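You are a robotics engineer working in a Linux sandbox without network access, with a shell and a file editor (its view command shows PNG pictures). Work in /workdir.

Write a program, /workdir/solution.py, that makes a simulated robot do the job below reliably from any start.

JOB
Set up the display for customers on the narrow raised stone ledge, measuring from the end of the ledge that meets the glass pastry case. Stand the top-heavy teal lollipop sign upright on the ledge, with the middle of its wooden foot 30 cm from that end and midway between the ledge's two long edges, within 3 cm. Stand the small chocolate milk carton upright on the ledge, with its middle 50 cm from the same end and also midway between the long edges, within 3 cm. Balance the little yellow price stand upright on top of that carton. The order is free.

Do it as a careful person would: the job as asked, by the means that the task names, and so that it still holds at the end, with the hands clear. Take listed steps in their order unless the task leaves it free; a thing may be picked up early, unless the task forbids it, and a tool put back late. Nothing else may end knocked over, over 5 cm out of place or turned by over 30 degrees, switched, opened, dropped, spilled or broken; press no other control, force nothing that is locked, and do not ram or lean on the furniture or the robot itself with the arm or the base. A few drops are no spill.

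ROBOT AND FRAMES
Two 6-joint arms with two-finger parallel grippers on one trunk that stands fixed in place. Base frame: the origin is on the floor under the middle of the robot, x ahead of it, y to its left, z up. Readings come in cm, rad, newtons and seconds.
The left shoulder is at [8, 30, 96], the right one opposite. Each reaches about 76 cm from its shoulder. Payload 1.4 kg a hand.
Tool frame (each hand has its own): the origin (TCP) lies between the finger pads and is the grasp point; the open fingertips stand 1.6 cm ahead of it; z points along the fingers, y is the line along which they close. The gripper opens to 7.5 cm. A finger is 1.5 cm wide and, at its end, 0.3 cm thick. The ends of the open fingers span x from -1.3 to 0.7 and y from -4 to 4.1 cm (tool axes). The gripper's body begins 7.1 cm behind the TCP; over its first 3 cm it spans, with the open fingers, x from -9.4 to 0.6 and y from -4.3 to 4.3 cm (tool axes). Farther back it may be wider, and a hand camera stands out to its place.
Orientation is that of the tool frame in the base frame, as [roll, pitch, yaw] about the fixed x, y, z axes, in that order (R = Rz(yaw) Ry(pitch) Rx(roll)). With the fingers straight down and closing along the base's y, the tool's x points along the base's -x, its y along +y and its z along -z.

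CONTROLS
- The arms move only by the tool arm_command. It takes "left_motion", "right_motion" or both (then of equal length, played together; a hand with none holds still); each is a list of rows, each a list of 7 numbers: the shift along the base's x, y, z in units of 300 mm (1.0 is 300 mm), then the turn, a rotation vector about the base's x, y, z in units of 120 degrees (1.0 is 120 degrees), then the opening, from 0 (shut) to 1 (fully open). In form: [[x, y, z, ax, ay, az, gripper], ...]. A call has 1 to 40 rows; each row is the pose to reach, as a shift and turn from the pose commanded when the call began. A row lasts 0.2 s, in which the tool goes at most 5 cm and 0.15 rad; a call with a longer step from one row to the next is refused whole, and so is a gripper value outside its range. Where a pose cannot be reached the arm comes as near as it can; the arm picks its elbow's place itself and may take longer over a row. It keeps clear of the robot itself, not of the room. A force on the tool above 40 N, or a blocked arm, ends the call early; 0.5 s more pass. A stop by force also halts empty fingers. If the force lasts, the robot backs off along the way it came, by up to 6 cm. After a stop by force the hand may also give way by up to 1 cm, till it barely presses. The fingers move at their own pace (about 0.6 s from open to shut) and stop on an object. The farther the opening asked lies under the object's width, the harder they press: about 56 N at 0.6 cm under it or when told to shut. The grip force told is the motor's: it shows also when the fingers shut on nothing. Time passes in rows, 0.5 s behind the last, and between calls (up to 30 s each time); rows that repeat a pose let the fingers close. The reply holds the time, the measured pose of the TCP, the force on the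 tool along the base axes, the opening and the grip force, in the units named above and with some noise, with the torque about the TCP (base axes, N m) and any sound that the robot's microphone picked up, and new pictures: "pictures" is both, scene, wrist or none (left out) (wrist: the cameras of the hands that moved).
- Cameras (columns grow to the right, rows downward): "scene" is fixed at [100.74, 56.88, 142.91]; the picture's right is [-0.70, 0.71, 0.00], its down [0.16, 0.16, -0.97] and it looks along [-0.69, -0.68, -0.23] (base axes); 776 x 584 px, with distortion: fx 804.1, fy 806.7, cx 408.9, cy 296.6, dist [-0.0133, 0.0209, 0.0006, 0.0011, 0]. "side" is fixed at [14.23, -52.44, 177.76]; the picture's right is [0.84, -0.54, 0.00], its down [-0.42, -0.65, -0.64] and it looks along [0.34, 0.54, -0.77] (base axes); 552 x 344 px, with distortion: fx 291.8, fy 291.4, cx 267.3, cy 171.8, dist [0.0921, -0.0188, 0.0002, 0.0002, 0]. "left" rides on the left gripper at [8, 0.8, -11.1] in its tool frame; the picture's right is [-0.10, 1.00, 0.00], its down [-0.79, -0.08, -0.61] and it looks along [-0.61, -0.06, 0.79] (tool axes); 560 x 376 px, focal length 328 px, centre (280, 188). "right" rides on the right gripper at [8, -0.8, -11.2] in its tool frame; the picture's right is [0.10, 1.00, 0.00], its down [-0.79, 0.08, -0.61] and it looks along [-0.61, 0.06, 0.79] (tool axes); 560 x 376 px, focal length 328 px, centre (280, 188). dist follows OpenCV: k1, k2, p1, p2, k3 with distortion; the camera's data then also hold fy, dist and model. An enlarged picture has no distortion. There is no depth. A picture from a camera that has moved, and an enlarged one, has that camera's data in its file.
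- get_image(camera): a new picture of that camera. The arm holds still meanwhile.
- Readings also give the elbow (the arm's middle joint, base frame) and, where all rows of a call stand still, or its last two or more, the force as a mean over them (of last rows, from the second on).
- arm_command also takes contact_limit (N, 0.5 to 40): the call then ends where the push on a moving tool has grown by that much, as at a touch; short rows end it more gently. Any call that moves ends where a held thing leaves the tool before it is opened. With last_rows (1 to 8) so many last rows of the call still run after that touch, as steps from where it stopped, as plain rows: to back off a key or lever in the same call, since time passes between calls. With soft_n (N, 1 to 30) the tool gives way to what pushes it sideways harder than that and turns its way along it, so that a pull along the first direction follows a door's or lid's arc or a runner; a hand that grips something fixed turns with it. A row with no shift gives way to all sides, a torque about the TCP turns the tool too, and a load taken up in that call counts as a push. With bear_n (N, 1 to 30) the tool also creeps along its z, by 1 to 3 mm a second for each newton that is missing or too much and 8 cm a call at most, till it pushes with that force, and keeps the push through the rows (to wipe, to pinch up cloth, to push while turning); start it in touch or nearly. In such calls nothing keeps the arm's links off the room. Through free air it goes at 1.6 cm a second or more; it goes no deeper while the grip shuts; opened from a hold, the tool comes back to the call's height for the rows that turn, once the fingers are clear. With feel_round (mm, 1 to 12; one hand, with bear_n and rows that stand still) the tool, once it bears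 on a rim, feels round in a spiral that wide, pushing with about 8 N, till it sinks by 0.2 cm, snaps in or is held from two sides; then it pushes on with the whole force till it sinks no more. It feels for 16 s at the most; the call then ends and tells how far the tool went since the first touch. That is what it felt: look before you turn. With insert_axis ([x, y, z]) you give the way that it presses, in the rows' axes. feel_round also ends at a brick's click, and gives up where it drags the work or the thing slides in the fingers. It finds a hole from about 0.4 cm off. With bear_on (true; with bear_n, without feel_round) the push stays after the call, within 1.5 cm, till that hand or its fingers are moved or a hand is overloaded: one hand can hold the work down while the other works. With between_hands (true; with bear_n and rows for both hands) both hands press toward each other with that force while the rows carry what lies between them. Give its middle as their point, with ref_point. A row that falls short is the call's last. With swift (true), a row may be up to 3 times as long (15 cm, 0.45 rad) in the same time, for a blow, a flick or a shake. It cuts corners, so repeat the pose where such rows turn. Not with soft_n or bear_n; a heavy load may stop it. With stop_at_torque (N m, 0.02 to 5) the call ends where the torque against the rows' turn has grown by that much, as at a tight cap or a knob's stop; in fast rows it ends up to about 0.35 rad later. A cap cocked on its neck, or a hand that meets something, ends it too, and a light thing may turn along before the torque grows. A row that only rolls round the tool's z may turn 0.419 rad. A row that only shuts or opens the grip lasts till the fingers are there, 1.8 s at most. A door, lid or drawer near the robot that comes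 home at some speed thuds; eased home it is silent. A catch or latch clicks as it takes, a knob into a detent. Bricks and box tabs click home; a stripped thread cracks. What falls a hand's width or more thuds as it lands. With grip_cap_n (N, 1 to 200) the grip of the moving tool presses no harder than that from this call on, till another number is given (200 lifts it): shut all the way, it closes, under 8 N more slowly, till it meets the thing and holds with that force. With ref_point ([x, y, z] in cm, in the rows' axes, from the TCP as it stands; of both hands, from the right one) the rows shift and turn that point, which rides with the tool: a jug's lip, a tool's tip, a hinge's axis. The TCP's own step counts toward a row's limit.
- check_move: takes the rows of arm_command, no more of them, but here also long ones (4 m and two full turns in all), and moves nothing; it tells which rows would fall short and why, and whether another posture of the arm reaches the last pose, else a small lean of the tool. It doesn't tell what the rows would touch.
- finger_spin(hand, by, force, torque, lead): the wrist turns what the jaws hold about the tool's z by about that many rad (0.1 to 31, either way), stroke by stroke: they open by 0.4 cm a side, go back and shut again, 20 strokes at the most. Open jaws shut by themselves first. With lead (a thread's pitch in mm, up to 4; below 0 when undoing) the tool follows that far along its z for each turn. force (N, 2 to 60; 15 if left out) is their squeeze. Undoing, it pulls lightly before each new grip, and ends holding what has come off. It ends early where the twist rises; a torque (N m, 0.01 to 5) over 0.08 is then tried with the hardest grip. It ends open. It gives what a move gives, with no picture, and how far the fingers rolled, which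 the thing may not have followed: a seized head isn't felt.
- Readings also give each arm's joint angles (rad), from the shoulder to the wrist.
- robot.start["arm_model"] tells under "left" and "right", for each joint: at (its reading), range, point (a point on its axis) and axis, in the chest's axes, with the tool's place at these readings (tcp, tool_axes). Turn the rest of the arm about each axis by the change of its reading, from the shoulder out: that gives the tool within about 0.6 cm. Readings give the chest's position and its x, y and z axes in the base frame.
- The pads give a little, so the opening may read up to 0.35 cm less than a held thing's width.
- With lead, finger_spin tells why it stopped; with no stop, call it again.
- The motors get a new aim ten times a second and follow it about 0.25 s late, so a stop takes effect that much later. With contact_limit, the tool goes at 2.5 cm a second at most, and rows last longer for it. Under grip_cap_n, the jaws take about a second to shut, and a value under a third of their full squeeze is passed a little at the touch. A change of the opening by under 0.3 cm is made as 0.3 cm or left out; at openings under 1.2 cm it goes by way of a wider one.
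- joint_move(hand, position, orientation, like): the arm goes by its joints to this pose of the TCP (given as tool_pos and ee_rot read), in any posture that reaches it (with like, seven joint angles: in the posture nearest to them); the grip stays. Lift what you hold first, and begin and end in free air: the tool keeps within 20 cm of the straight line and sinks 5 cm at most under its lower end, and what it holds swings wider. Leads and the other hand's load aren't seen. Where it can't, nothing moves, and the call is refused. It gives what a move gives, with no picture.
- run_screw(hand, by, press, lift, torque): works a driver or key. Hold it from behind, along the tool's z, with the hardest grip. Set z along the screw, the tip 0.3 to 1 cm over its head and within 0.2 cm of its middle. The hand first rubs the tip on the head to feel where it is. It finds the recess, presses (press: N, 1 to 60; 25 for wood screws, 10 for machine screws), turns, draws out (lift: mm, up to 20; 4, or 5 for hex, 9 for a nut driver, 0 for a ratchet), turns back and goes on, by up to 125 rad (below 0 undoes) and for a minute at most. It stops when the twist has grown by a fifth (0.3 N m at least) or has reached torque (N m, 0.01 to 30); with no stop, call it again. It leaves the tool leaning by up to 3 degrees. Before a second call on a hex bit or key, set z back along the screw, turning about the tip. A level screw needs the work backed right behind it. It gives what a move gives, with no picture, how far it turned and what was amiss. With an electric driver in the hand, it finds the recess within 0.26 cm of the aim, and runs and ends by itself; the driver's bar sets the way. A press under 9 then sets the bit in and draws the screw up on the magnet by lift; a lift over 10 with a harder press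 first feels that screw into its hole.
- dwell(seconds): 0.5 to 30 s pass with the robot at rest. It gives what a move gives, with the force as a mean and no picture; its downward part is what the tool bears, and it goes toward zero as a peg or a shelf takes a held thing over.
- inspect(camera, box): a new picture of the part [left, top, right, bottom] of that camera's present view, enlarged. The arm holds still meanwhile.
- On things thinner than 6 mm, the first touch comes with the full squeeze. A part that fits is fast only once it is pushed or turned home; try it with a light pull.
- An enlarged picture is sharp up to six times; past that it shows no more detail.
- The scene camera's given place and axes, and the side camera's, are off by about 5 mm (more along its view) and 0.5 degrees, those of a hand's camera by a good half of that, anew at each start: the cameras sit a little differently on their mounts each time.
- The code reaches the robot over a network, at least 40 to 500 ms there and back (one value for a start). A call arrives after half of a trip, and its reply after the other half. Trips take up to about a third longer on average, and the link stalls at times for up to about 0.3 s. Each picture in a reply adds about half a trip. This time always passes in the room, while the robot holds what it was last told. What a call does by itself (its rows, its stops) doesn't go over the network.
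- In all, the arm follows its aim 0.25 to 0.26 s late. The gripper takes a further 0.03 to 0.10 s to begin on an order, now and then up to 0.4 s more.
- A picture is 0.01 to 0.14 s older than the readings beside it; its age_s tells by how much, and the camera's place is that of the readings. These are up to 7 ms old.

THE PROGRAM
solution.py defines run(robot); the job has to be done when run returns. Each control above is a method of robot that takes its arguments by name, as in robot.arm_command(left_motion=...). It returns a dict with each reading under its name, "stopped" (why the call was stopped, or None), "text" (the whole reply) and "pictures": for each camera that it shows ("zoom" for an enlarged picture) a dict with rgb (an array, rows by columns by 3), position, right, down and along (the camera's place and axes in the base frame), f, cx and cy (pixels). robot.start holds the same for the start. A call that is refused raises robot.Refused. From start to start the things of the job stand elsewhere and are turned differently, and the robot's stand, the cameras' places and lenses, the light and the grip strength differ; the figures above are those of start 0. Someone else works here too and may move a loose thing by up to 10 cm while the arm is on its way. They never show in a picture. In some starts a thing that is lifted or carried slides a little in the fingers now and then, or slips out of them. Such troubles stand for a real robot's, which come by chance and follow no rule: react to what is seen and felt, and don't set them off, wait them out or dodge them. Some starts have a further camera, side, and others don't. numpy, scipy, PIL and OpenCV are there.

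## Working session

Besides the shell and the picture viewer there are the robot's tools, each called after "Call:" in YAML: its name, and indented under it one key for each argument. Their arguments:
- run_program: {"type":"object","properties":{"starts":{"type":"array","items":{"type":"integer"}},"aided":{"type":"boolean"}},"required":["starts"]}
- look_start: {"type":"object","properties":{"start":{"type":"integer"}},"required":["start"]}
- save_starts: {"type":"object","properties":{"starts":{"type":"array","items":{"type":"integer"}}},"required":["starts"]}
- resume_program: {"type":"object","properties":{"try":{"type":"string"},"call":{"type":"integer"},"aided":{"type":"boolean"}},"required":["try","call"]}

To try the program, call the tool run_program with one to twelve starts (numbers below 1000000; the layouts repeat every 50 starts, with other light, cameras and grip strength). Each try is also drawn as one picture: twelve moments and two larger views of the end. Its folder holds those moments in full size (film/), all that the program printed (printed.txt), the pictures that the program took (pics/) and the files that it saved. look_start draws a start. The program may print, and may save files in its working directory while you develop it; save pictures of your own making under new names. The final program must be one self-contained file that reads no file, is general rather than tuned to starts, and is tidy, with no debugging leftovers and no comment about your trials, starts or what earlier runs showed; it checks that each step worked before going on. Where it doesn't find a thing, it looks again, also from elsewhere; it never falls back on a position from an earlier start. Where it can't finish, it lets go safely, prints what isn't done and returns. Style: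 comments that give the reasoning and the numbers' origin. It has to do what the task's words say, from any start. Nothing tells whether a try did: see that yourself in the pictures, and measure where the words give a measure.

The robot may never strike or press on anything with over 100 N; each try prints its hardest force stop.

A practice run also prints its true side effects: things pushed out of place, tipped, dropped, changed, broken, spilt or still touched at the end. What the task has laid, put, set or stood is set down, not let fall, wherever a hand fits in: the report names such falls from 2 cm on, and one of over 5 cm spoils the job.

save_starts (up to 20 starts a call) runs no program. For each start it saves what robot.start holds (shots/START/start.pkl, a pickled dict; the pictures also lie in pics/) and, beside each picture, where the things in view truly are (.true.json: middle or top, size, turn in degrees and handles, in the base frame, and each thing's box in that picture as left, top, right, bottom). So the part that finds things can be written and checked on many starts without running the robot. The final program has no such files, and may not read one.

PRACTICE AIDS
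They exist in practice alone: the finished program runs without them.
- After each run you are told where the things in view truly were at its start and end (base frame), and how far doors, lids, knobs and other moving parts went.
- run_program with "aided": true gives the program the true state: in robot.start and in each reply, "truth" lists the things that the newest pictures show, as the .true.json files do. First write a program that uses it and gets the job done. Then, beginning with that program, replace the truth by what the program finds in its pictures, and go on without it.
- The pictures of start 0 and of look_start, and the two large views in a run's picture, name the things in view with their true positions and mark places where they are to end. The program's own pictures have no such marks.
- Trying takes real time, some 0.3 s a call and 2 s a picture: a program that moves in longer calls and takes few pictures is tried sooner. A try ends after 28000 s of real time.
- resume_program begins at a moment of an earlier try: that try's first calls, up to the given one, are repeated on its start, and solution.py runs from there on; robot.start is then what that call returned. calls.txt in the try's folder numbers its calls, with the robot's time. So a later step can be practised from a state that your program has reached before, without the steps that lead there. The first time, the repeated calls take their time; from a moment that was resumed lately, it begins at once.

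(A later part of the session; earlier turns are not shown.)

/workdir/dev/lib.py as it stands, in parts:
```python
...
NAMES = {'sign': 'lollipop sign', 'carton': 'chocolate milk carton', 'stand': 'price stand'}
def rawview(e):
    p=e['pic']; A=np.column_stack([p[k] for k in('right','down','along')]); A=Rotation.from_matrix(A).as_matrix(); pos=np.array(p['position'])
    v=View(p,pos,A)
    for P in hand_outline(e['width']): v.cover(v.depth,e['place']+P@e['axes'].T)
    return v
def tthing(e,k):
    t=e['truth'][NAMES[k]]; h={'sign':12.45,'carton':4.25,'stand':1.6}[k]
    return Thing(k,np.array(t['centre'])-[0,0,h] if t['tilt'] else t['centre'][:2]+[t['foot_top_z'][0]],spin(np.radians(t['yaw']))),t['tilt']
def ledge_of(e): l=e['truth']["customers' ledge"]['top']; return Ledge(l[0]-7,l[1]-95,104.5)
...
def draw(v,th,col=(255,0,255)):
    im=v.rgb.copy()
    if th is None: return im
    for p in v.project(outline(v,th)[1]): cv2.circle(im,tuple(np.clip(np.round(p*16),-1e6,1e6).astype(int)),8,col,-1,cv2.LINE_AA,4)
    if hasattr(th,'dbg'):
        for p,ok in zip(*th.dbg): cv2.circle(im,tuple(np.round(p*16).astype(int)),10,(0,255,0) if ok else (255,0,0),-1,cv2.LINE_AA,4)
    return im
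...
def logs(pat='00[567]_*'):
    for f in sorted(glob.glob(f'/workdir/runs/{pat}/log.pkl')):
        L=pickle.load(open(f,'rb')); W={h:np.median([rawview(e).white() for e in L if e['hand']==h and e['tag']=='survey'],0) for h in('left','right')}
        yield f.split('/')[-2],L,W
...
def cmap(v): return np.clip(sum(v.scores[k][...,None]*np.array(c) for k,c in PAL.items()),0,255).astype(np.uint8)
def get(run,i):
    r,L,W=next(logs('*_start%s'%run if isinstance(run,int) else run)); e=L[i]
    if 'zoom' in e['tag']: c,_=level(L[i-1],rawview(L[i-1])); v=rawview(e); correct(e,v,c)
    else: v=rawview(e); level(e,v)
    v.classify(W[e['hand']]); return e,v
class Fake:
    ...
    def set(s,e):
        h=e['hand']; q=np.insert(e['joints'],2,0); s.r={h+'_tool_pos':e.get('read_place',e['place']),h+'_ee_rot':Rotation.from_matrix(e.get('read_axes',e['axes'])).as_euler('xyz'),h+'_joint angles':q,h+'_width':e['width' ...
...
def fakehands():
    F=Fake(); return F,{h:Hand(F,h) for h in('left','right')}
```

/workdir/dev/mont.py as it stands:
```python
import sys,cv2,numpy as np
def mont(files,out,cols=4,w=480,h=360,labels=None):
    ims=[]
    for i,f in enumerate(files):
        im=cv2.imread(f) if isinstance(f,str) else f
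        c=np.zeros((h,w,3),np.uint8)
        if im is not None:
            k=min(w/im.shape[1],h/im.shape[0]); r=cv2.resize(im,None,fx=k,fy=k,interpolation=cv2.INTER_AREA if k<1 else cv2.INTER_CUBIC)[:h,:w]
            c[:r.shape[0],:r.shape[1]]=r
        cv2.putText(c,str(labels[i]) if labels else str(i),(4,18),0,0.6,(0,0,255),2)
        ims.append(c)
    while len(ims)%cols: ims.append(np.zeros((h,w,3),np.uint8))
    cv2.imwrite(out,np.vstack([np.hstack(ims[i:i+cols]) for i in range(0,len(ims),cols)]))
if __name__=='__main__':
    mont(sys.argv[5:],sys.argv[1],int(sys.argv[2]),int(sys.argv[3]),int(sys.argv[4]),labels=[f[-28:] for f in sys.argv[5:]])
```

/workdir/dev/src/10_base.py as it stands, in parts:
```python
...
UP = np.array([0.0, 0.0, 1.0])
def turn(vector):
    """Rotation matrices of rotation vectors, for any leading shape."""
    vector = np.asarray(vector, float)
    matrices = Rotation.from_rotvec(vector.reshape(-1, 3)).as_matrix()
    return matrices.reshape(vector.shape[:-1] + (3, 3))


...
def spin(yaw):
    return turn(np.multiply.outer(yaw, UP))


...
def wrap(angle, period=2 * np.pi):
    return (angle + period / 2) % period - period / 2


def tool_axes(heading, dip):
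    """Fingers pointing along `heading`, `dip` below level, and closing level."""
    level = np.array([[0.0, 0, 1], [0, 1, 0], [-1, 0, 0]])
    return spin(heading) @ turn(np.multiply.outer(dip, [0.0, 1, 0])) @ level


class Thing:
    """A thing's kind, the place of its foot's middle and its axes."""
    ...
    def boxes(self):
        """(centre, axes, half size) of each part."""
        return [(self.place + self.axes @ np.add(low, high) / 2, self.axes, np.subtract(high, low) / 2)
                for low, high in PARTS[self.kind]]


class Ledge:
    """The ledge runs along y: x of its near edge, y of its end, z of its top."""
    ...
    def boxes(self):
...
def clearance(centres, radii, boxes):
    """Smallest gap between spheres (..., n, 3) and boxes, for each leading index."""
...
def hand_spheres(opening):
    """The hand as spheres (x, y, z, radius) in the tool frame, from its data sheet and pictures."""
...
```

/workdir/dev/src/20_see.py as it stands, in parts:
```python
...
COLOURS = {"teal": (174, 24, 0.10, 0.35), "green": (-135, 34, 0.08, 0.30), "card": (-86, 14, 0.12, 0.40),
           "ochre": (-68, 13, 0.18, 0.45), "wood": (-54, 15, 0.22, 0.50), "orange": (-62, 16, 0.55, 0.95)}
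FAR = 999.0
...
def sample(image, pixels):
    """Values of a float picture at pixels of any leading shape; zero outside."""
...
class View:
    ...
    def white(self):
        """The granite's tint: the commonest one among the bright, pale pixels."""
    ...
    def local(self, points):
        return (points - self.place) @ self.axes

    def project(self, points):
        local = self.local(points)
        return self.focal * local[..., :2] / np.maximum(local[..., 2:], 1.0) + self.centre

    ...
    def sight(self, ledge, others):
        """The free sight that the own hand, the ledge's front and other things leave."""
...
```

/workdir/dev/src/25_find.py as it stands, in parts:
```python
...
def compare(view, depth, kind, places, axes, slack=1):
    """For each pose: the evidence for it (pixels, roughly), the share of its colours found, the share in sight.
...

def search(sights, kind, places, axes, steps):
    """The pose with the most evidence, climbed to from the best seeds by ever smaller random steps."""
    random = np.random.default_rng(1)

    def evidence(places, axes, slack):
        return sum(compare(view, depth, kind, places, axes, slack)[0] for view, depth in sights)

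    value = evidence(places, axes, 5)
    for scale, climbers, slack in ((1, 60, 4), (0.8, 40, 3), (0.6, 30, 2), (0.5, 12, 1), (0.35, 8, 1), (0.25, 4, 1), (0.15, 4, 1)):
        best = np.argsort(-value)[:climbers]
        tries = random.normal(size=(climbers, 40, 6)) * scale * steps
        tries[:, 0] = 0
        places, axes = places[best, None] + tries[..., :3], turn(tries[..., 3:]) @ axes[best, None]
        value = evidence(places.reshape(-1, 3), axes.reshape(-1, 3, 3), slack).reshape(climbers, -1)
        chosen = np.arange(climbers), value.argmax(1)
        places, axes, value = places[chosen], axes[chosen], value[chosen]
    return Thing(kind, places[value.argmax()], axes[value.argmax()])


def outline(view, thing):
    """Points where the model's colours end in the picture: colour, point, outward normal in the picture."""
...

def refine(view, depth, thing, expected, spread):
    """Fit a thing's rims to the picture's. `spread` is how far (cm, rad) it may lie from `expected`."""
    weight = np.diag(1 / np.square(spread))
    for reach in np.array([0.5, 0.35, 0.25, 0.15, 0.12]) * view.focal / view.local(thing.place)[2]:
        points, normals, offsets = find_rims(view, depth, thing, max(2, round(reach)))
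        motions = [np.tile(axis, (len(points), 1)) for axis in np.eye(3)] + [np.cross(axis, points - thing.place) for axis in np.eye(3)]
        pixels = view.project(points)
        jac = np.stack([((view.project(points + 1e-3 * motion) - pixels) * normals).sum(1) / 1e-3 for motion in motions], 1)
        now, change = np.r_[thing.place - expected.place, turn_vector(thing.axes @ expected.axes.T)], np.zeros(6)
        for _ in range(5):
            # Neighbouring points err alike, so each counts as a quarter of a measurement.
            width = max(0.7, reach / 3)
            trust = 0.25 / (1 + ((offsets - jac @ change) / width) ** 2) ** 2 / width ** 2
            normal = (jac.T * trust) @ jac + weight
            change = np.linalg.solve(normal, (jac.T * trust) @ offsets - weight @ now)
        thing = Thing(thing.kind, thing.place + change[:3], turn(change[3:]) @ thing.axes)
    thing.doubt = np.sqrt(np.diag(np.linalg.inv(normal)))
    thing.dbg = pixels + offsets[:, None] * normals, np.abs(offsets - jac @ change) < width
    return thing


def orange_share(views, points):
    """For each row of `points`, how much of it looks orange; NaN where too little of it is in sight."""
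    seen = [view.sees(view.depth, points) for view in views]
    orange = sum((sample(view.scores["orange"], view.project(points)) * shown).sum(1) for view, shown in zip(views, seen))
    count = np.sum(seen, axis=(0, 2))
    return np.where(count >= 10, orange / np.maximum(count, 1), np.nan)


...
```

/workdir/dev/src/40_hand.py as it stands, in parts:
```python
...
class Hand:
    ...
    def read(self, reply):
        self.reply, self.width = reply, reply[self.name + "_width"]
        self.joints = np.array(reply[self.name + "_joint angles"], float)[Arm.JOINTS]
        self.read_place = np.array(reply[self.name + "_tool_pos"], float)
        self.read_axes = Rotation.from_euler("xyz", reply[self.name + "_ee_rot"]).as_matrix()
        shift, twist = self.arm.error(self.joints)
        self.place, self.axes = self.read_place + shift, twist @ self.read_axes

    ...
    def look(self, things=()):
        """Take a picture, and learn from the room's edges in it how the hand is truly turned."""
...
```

```bash
cd /workdir/dev/src; python3 - <<'E'
s=open('25_find.py').read()
s=s.replace("def search(sights, kind, places, axes, steps):","def search(sights, kind, places, axes, modes):").replace("tries = random.normal(size=(climbers, 40, 6)) * scale * steps","tries = scale * random.normal(size=(climbers, 40, len(modes))) @ modes")
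s=s.replace('''def refine(view, depth, thing, expected, spread):
    """Fit a thing's rims to the picture's. `spread` is how far (cm, rad) it may lie from `expected`."""
    weight = np.diag(1 / np.square(spread))''','''def refine(view, depth, thing, expected, modes):
    """Fit a thing's rims to the picture's. `modes` are the ways (shift, turn) it may differ from `expected`."""
    weight = np.linalg.inv(modes.T @ modes)''')
s=s.replace('''def orange_share(''','''def fit_held(view, ledge, expected, grip):
    """How a held thing sits in the fingers, whose pose is `grip`; None if it is not seen there."""
    place, axes = grip
    # It can slide between the pads and swing about the closing line, but hardly move otherwise.
    turns = np.array([0.03 * axes[:, 0], 0.12 * axes[:, 1], 0.03 * axes[:, 2], 0.06 * expected.axes[:, 2]])
    modes = np.r_[np.c_[axes.T * [[1.0], [0.3], [0.6]], np.zeros((3, 3))], np.c_[np.cross(turns, expected.place - place), turns]]
    seeds = np.random.default_rng(2).normal(size=(1500, len(modes))) @ modes
    depth = view.sight(ledge, [])
    rough = search([(view, depth)], expected.kind, expected.place + seeds[:, :3], turn(seeds[:, 3:]) @ expected.axes, modes / 2)
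    return refine(view, depth, rough, expected, modes), depth


def orange_share(''')
open('25_find.py','w').write(s)
E
cd ..; cat > t7.py <<'E'
from lib import *
if 0:
  for x in (47,51,55):
    th=Thing('sign',[x,-20,104.5],spin(-np.pi/2)); led=Ledge(44.25,-60,104.5); hs=hand_spheres(4.5)
    print(x)
    for dip in (5,8,11,14,17,20,24):
        A=tool_axes(0,np.radians(dip)); row=[]
        for h in (5.5,6,6.5,7,7.5,8,8.5):
            c=th.place+h*UP+hs[:,:3]@A.T; row.append(min(clearance(c,hs[:,3],led.boxes()),clearance(c,hs[:,3],th.boxes()[3:]),clearance(c,hs[:,3],th.boxes()[:2])))
        print(' ',dip,np.round(row,1))
ims=[];lab=[];R=[]
for run,L,W in logs():
    F,H=fakehands(); led=ledge_of(L[3]); load_=None
    for i,e in enumerate(L):
        if 'zoom' in e['tag']: continue
        F.set(e); h=H[e['hand']]; k=e['tag'].split()[0]; held=re.search('(sign|carton) (lifted|over)',e['tag'])
        if held and 'lifted' in e['tag']: saved=h.arm.bias,h.doubt; h.doubt=h.doubt+np.diag(np.radians([0,.4,.4,1.5,.5,.5])**2)
        if re.search('(sign|carton) after',e['tag']): h.arm.bias,h.doubt=saved
        v=h.look([tthing(e,o)[0] for o in NAMES if NAMES[o] in e['truth']])
        if e['tag'].endswith(' at'): t=tthing(e,k)[0]; load_=h.axes.T@(t.place-h.place),h.axes.T@t.axes
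        if held:
            ex=Thing(k,h.place+h.seen_axes@load_[0],h.seen_axes@load_[1]); r,d=fit_held(v,led,ex,(h.place,h.seen_axes)); t,tilt=tthing(e,k)
            c=r.place+r.axes[:,2]*{'sign':12.45,'carton':4.25}[k]-e['truth'][NAMES[k]]['centre']; tl=np.degrees(np.arccos(r.axes[2,2]))
            ev,fo,se=(x[0] for x in compare(v,d,k,r.place[None],r.axes[None]))
            R.append(np.r_[k=='sign',c,tl-tilt,np.degrees(wrap(r.yaw-t.yaw,np.pi)),ev,fo,se,r.dbg[1].mean(),r.dbg[1].sum(),np.degrees(r.doubt[3:5].max())]); ims.append(draw(v,r)[::-1,::-1,::-1]); lab.append(f"{run[9:]}.{i} tilt {tl:.0f}/{tilt} {c.round(1)}")
R=np.array(R)
for s in(0,1): print(np.percentile(R[R[:,0]==s,1:],[0,10,50,90,100],axis=0))
o=np.argsort(-np.abs(R[:,4]))[:12]; mont([ims[j] for j in o],'m1.png',4,470,316,[lab[j] for j in o])
E
sed -i 's/^if 0:/if 1:/' t7.py; python3 t7.py 2>&1 | grep -vi warn; sed -i 's/^if 1:/if 0:/' t7.py
```

```text
47
  5 [ 1.7  1.6  1.3  0.9  0.5  0.2 -0.2]
  8 [ 1.4  1.3  1.   0.7  0.3  0.2 -0.3]
  11 [ 1.2  1.   0.8  0.6  0.2  0.  -0.4]
  14 [ 0.9  0.8  0.6  0.4  0.  -0.2 -0.4]
  17 [ 0.6  0.5  0.4  0.2 -0.1 -0.4 -0.4]
  20 [ 0.3  0.2  0.2 -0.1 -0.2 -0.5 -0.5]
  24 [-0.1 -0.2 -0.2 -0.4 -0.4 -0.7 -0.8]
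51
  5 [ 1.7  1.6  1.3  0.9  0.5  0.2 -0.2]
  8 [ 1.4  1.3  1.   0.7  0.3  0.2 -0.3]
  11 [ 1.2  1.   0.8  0.6  0.2  0.  -0.4]
  14 [ 0.9  0.8  0.6  0.4  0.  -0.2 -0.4]
  17 [ 0.6  0.5  0.4  0.2 -0.1 -0.4 -0.4]
  20 [ 0.3  0.2  0.2 -0.1 -0.2 -0.5 -0.5]
  24 [-0.1 -0.2 -0.2 -0.4 -0.4 -0.7 -0.8]
55
  5 [ 0.3  0.3  0.3  0.3  0.3  0.2 -0.2]
  8 [ 0.7  0.7  0.7  0.7  0.3  0.2 -0.3]
  11 [ 1.   1.   0.8  0.6  0.2  0.  -0.4]
  14 [ 0.9  0.8  0.6  0.4  0.  -0.2 -0.4]
  17 [ 0.6  0.5  0.4  0.2 -0.1 -0.4 -0.4]
  20 [ 0.3  0.2  0.2 -0.1 -0.2 -0.5 -0.5]
  24 [-0.1 -0.2 -0.2 -0.4 -0.4 -0.7 -0.8]
[[   -1.6     -1.03    -0.45    -4.83    -3.19 -8203.28     0.25     0.52     0.39     9.       0.72]
 [   -0.7     -0.82    -0.25    -3.46    -1.76  5126.16     0.67     0.6      0.59    34.3      0.78]
 [   -0.27    -0.13     0.19     0.41     0.67 11228.39     0.85     0.7      0.75    57.       1.26]
 [    0.61     0.49     0.54     2.83     2.43 20563.91     0.93     0.86     0.91    72.9      3.46]
 [    1.31     0.91     0.89     3.89     3.95 24339.38     0.94     0.88     0.97    89.       4.88]]
[[   -0.65    -0.76    -0.12    -3.84    -5.72  2321.01     0.59     0.33     0.29     4.       0.47]
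 [   -0.34    -0.69     0.02    -3.45    -1.3   2728.25     0.61     0.37     0.45    11.7      0.68]
 [    0.09    -0.39     0.19    -0.26     0.75  6689.33     0.81     0.6      0.74    27.       2.15]
 [    0.4     -0.09     0.66     1.25     1.88 10677.       0.93     0.65     0.9     45.3      5.84]
 [    0.74     0.52     0.91     1.82     3.17 14431.03     0.94     0.68     0.94    53.       6.04]]
```

View /workdir/dev/m1.png

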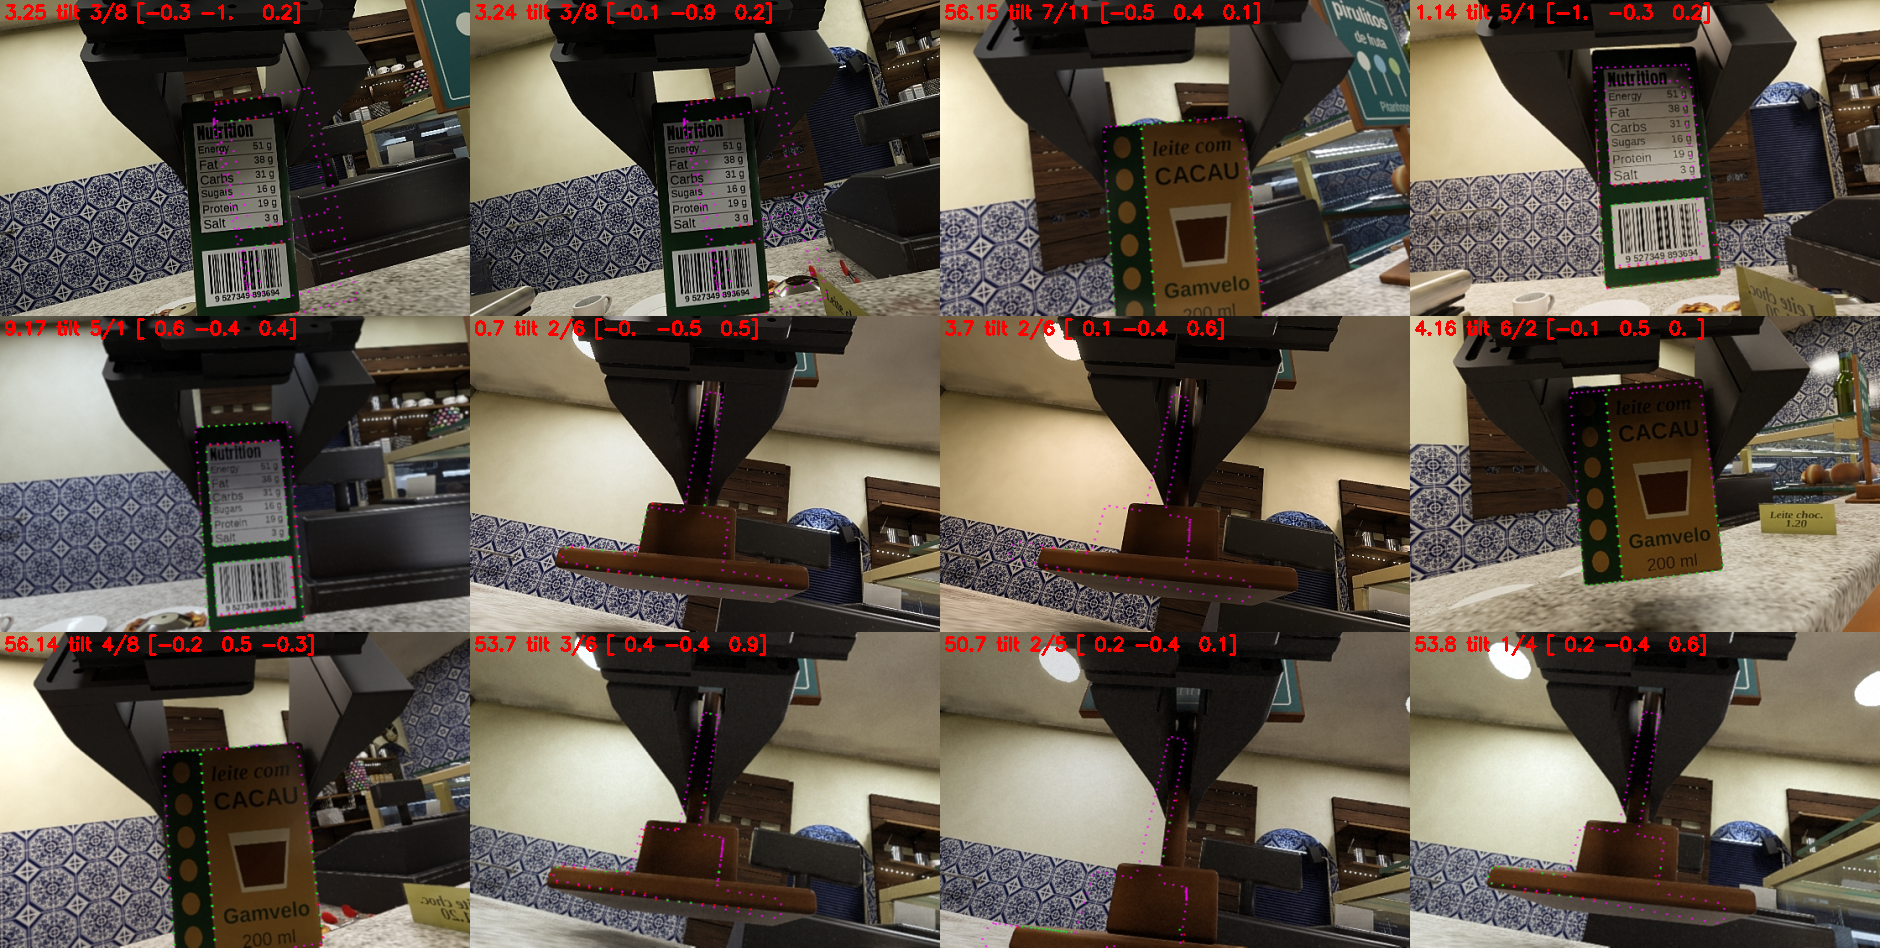

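```bash
cd /workdir/dev; cat > t3.py <<'E'
from lib import *
ims=[[],[]]
for run,i in eval(sys.argv[1]):
    e,v=get(run,i); ims[0].append(v.rgb[::-1,::-1,::-1]); ims[1].append(cmap(v)[::-1,::-1,::-1])
    if len(sys.argv)>2:
        t=v.tint-v.white(); b=t[60:150,230:330].reshape(-1,2); print(run,np.percentile(np.degrees(np.arctan2(b[:,1],b[:,0])),[10,50,90]),np.percentile(np.hypot(*b.T),[10,50,90]))
mont(ims[0]+ims[1],'m1.png',len(ims[0]),376,252,['']*99)
E
python3 t3.py '[(0,7),(53,7),(50,7),(55,8),(58,5)]' 1
```

```text
Traceback (most recent call last):
  File "/workdir/dev/t3.py", line 4, in <module>
    e,v=get(run,i); ims[0].append(v.rgb[::-1,::-1,::-1]); ims[1].append(cmap(v)[::-1,::-1,::-1])
        ~~~^^^^^^^
  File "/workdir/dev/lib.py", line 37, in get
    r,L,W=next(logs('*_start%s'%run if isinstance(run,int) else run)); e=L[i]
          ~~~~^^^^^^^^^^^^^^^^^^^^^^^^^^^^^^^^^^^^^^^^^^^^^^^^^^^^^^^
  File "/workdir/dev/lib.py", line 32, in logs
    L=pickle.load(open(f,'rb')); W={h:np.median([rawview(e).white() for e in L if e['hand']==h and e['tag']=='survey'],0) for h in('left','right')}
                                                                                  ~^^^^^^^^
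TypeError: tuple indices must be integers or slices, not str
```

View /workdir/dev/m1.png

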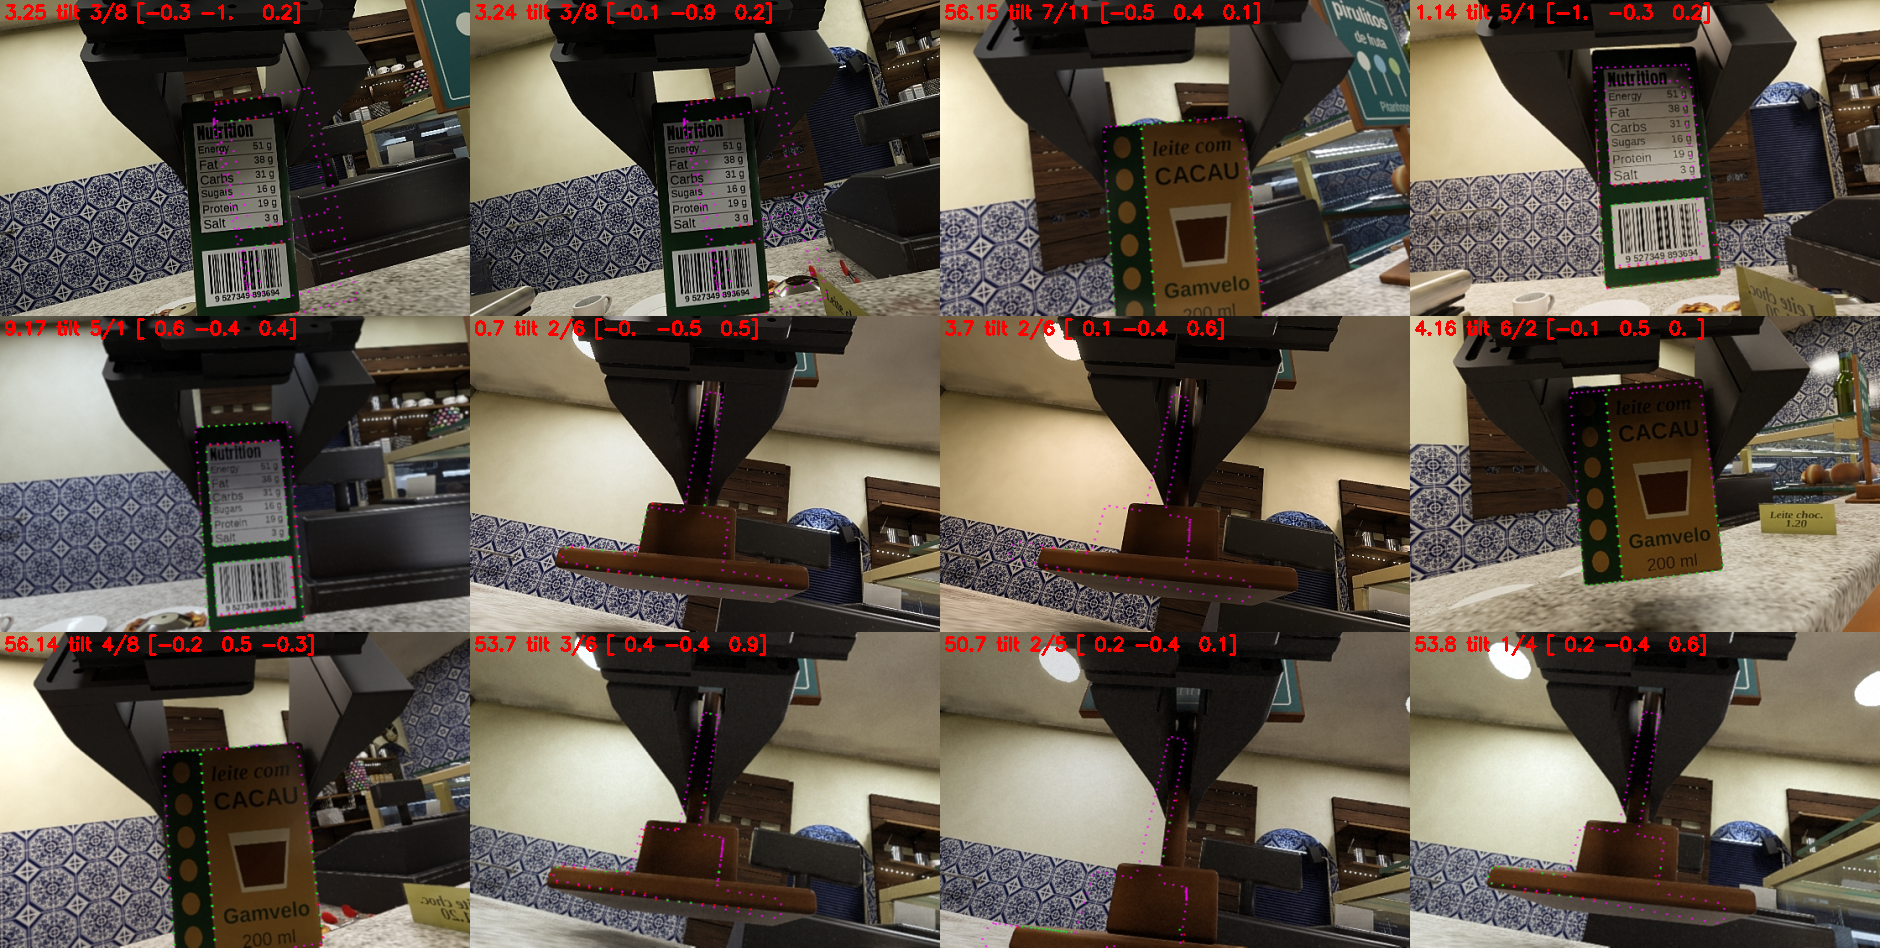

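```bash
cd /workdir/dev; sed -i "s/logs('\*_start%s'%run/logs('00[567]_start%s'%run/" lib.py; python3 t3.py '[(0,7),(53,7),(50,7),(55,8),(58,5)]' 1 && cp m1.png m2.png
```

```text
0 [-47.82 -44.57 -30.41] [0.33 0.75 0.82]
53 [-48.29 -44.15 -36.73] [0.45 0.74 0.83]
50 [-50.94 -43.24 117.68] [0.01 0.62 0.89]
55 [-88.11 -49.49 -40.41] [0.06 0.31 0.66]
58 [-82.89 -47.13 -24.95] [0.02 0.46 0.78]
```

View /workdir/dev/m2.png

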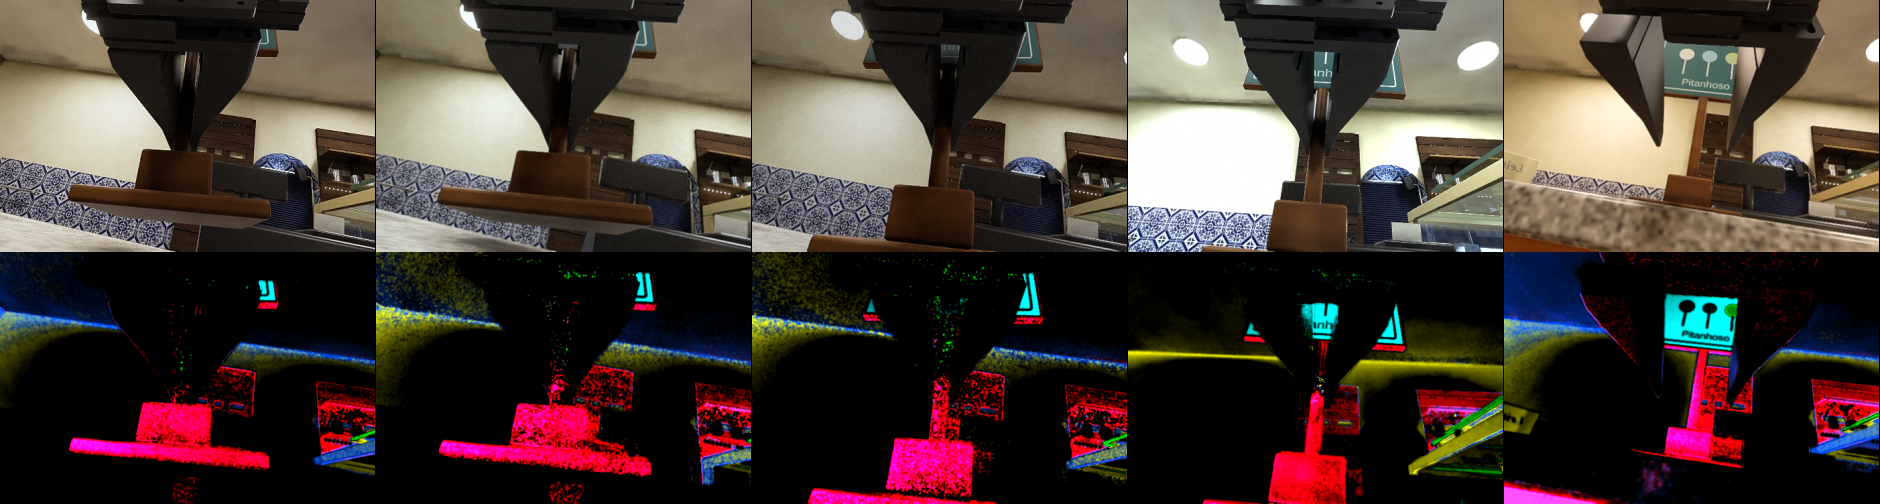

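```bash
cd /workdir/dev; python3 - <<'E'
s=open('src/20_see.py').read()
s=s.replace('"wood": (-54, 15, 0.22, 0.50)','"wood": (-50, 18, 0.22, 0.50)')
open('src/20_see.py','w').write(s)
s=open('src/25_find.py').read()
s=s.replace("    depth = view.sight(ledge, [])\n    rough","    depth = view.sight(ledge, [])\n    if expected.kind == 'carton':       # its near face is in front of the fingers\n        depth[:] = FAR\n    rough")
open('src/25_find.py','w').write(s)
s=open('t7.py').read()
s=s.replace("load_=h.axes.T@(t.place-h.place),h.axes.T@t.axes","""A=h.axes; Y=min([t.axes[:,0],-t.axes[:,0],t.axes[:,1],-t.axes[:,1]],key=lambda a:-a@A[:,1]); C=turn(np.cross(Y,A[:,1])); p=A.T@C@(t.place-h.place); p[1]=0; load_=p,A.T@C@t.axes""")
s=s.replace("[:12]; mont([ims[j] for j in o],'m1.png',4,470,316,[lab[j] for j in o])","[:8]; mont([ims[j] for j in o],'m1.png',4,470,316,[lab[j] for j in o])")
open('t7.py','w').write(s)
E
python3 t7.py 2>&1 | grep -vi warn; cat > t3.py <<'E'
from lib import *
ims=[]
for run,i in [(53,4),(55,10),(57,4),(58,5)]:
    e,v=get(run,i); th=tthing(e,'sign')[0]; d=v.sight(ledge_of(e),[]); rng=np.random.default_rng(0)
    s=search([(v,d)],'sign',th.place+rng.normal(size=(500,3)),np.tile(th.axes,(500,1,1)),np.diag([1,1,.4,0,0,.1])); r=refine(v,d,s,th,np.diag([2,2,2,.007,.007,.1]))
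    c=r.place+2*UP; p=v.project(c); w=5.5*v.focal/v.local(c)[2]; M=np.array([[-235/w,0,235+p[0]*235/w],[0,-235/w,160+p[1]*235/w]]); im=cv2.warpAffine(v.rgb,M,(470,316),flags=cv2.INTER_CUBIC)
    for q in v.project(outline(v,r)[1]): cv2.circle(im,tuple(np.int32(M@np.r_[q,1])),1,(0,255,255),-1)
    ims.append(im[...,::-1])
a=cv2.imread('m1.png'); cv2.imwrite('m1.png',np.vstack([a,np.hstack(ims)]))
E
python3 t3.py
```

```text
[[   -1.79    -1.02    -0.43    -1.21    -2.73  8653.79     0.7      0.81     0.65    51.       0.51]
 [   -1.52    -0.52    -0.24    -0.74    -0.34 10222.34     0.72     0.84     0.72    77.1      0.57]
 [   -0.31     0.02     0.22     0.51     0.25 13642.54     0.85     1.       0.79    91.       0.87]
 [    0.7      0.68     0.63     2.52     1.89 23080.95     0.89     1.       0.87    98.       1.51]
 [    1.32     1.08     0.89     3.03     2.35 27295.51     0.93     1.       0.91   103.       1.61]]
[[   -1.07    -0.88    -0.07    -0.65    -6.86  3168.39     0.6      0.34     0.61    11.       0.48]
 [   -0.6     -0.77     0.04    -0.28    -1.4   7020.65     0.83     0.41     0.69    23.6      0.55]
 [    0.      -0.38     0.26     0.95     0.83 11503.83     0.92     0.62     0.81    38.5      1.51]
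 [    0.5     -0.07     0.62     2.14     2.4  12982.83     0.94     0.66     0.94    49.3      3.87]
 [    0.7      0.52     1.71     2.88     3.76 14514.38     0.97     0.68     1.      54.       5.64]]
```

View /workdir/dev/m1.png

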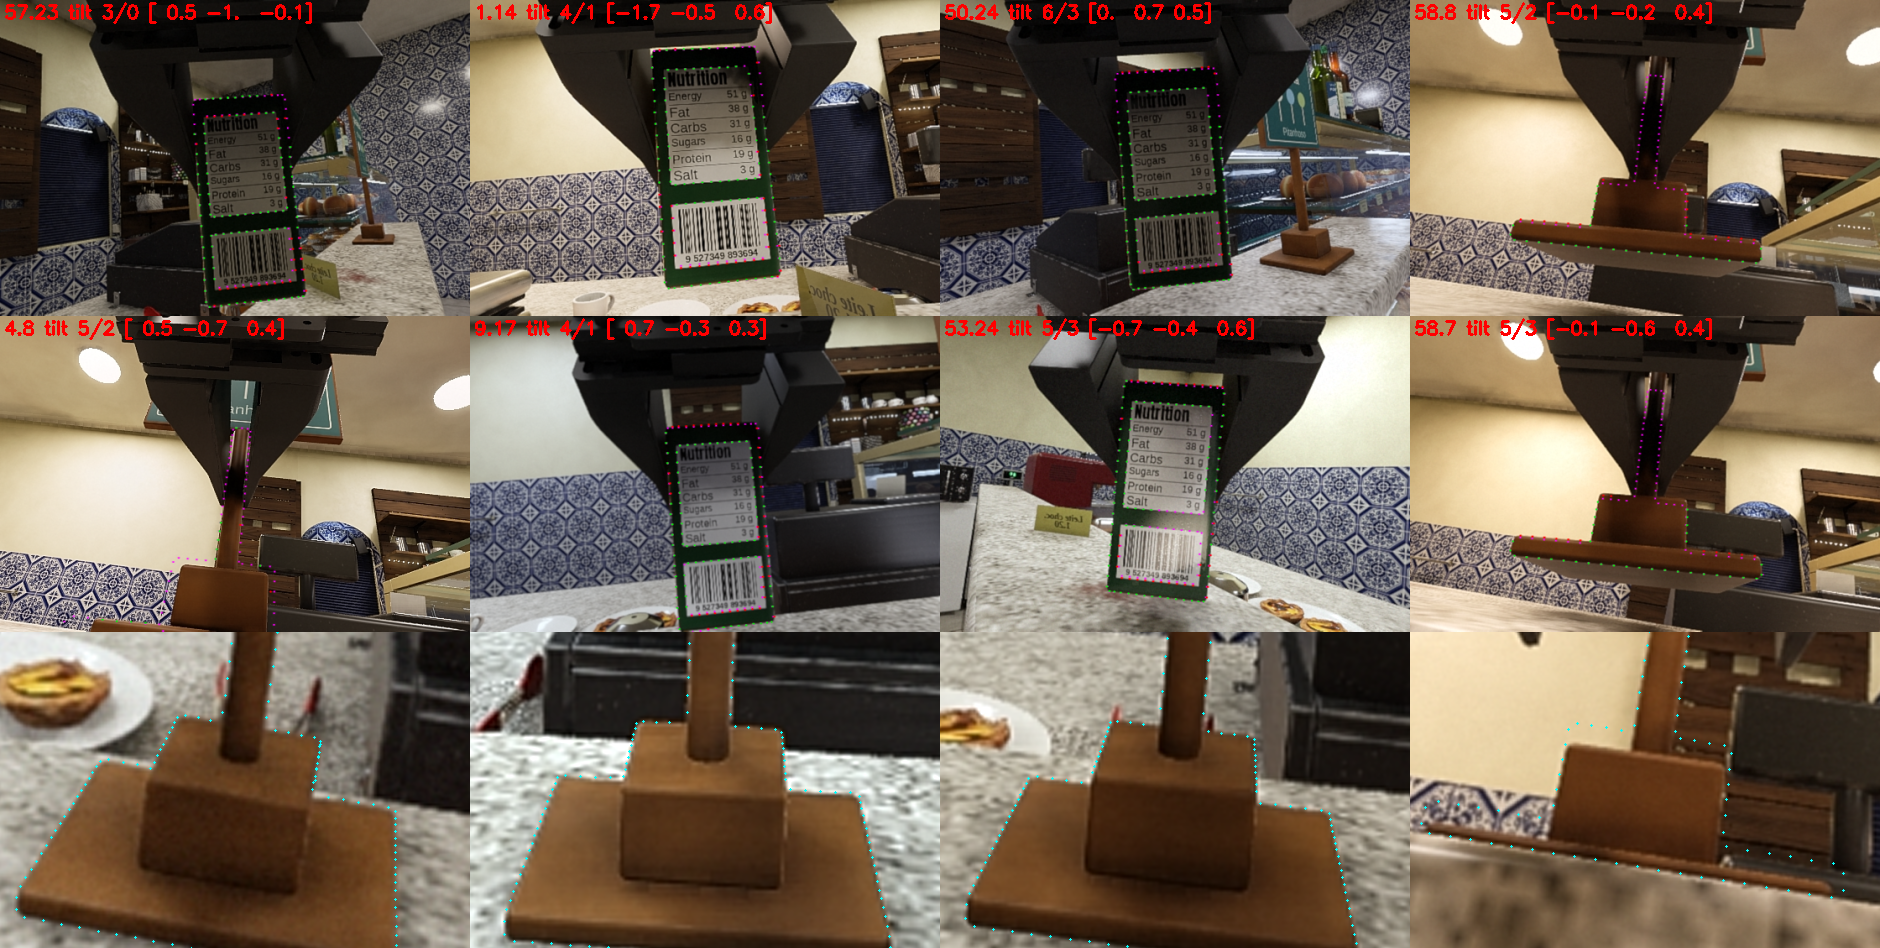

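```bash
cd /workdir/dev; cat > t8.py <<'E'
from lib import *
ims=[];lab=[]
def find_tip(views, hand_poses):
    across,along=np.meshgrid(np.arange(-2,2.01,0.025),np.arange(-0.5,4.5,0.025))
    grid=np.stack([np.full(across.shape,0.7),across,along],-1)
    bright=np.max([sample(v.light.mean(-1),v.project(p+grid@A.T)) for v,(p,A) in zip(views,hand_poses)],0)
    return bright
for run,L,W in logs():
    for h in('right','left'):
        E=[e for e in L[:4] if e['hand']==h]; b=find_tip([rawview(e) for e in E],[(e['place'],e['axes']) for e in E])
        im=cv2.cvtColor(np.uint8(np.clip(np.sqrt(b)*300,0,255)),cv2.COLOR_GRAY2BGR); im[84,::4]=(0,0,255); im[::4,80]=(0,0,255); ims.append(im); lab.append(run[9:]+h[0])
mont(ims,'m1.png',14,130,162,lab)
E
python3 t8.py
```

```text
(no output)
```

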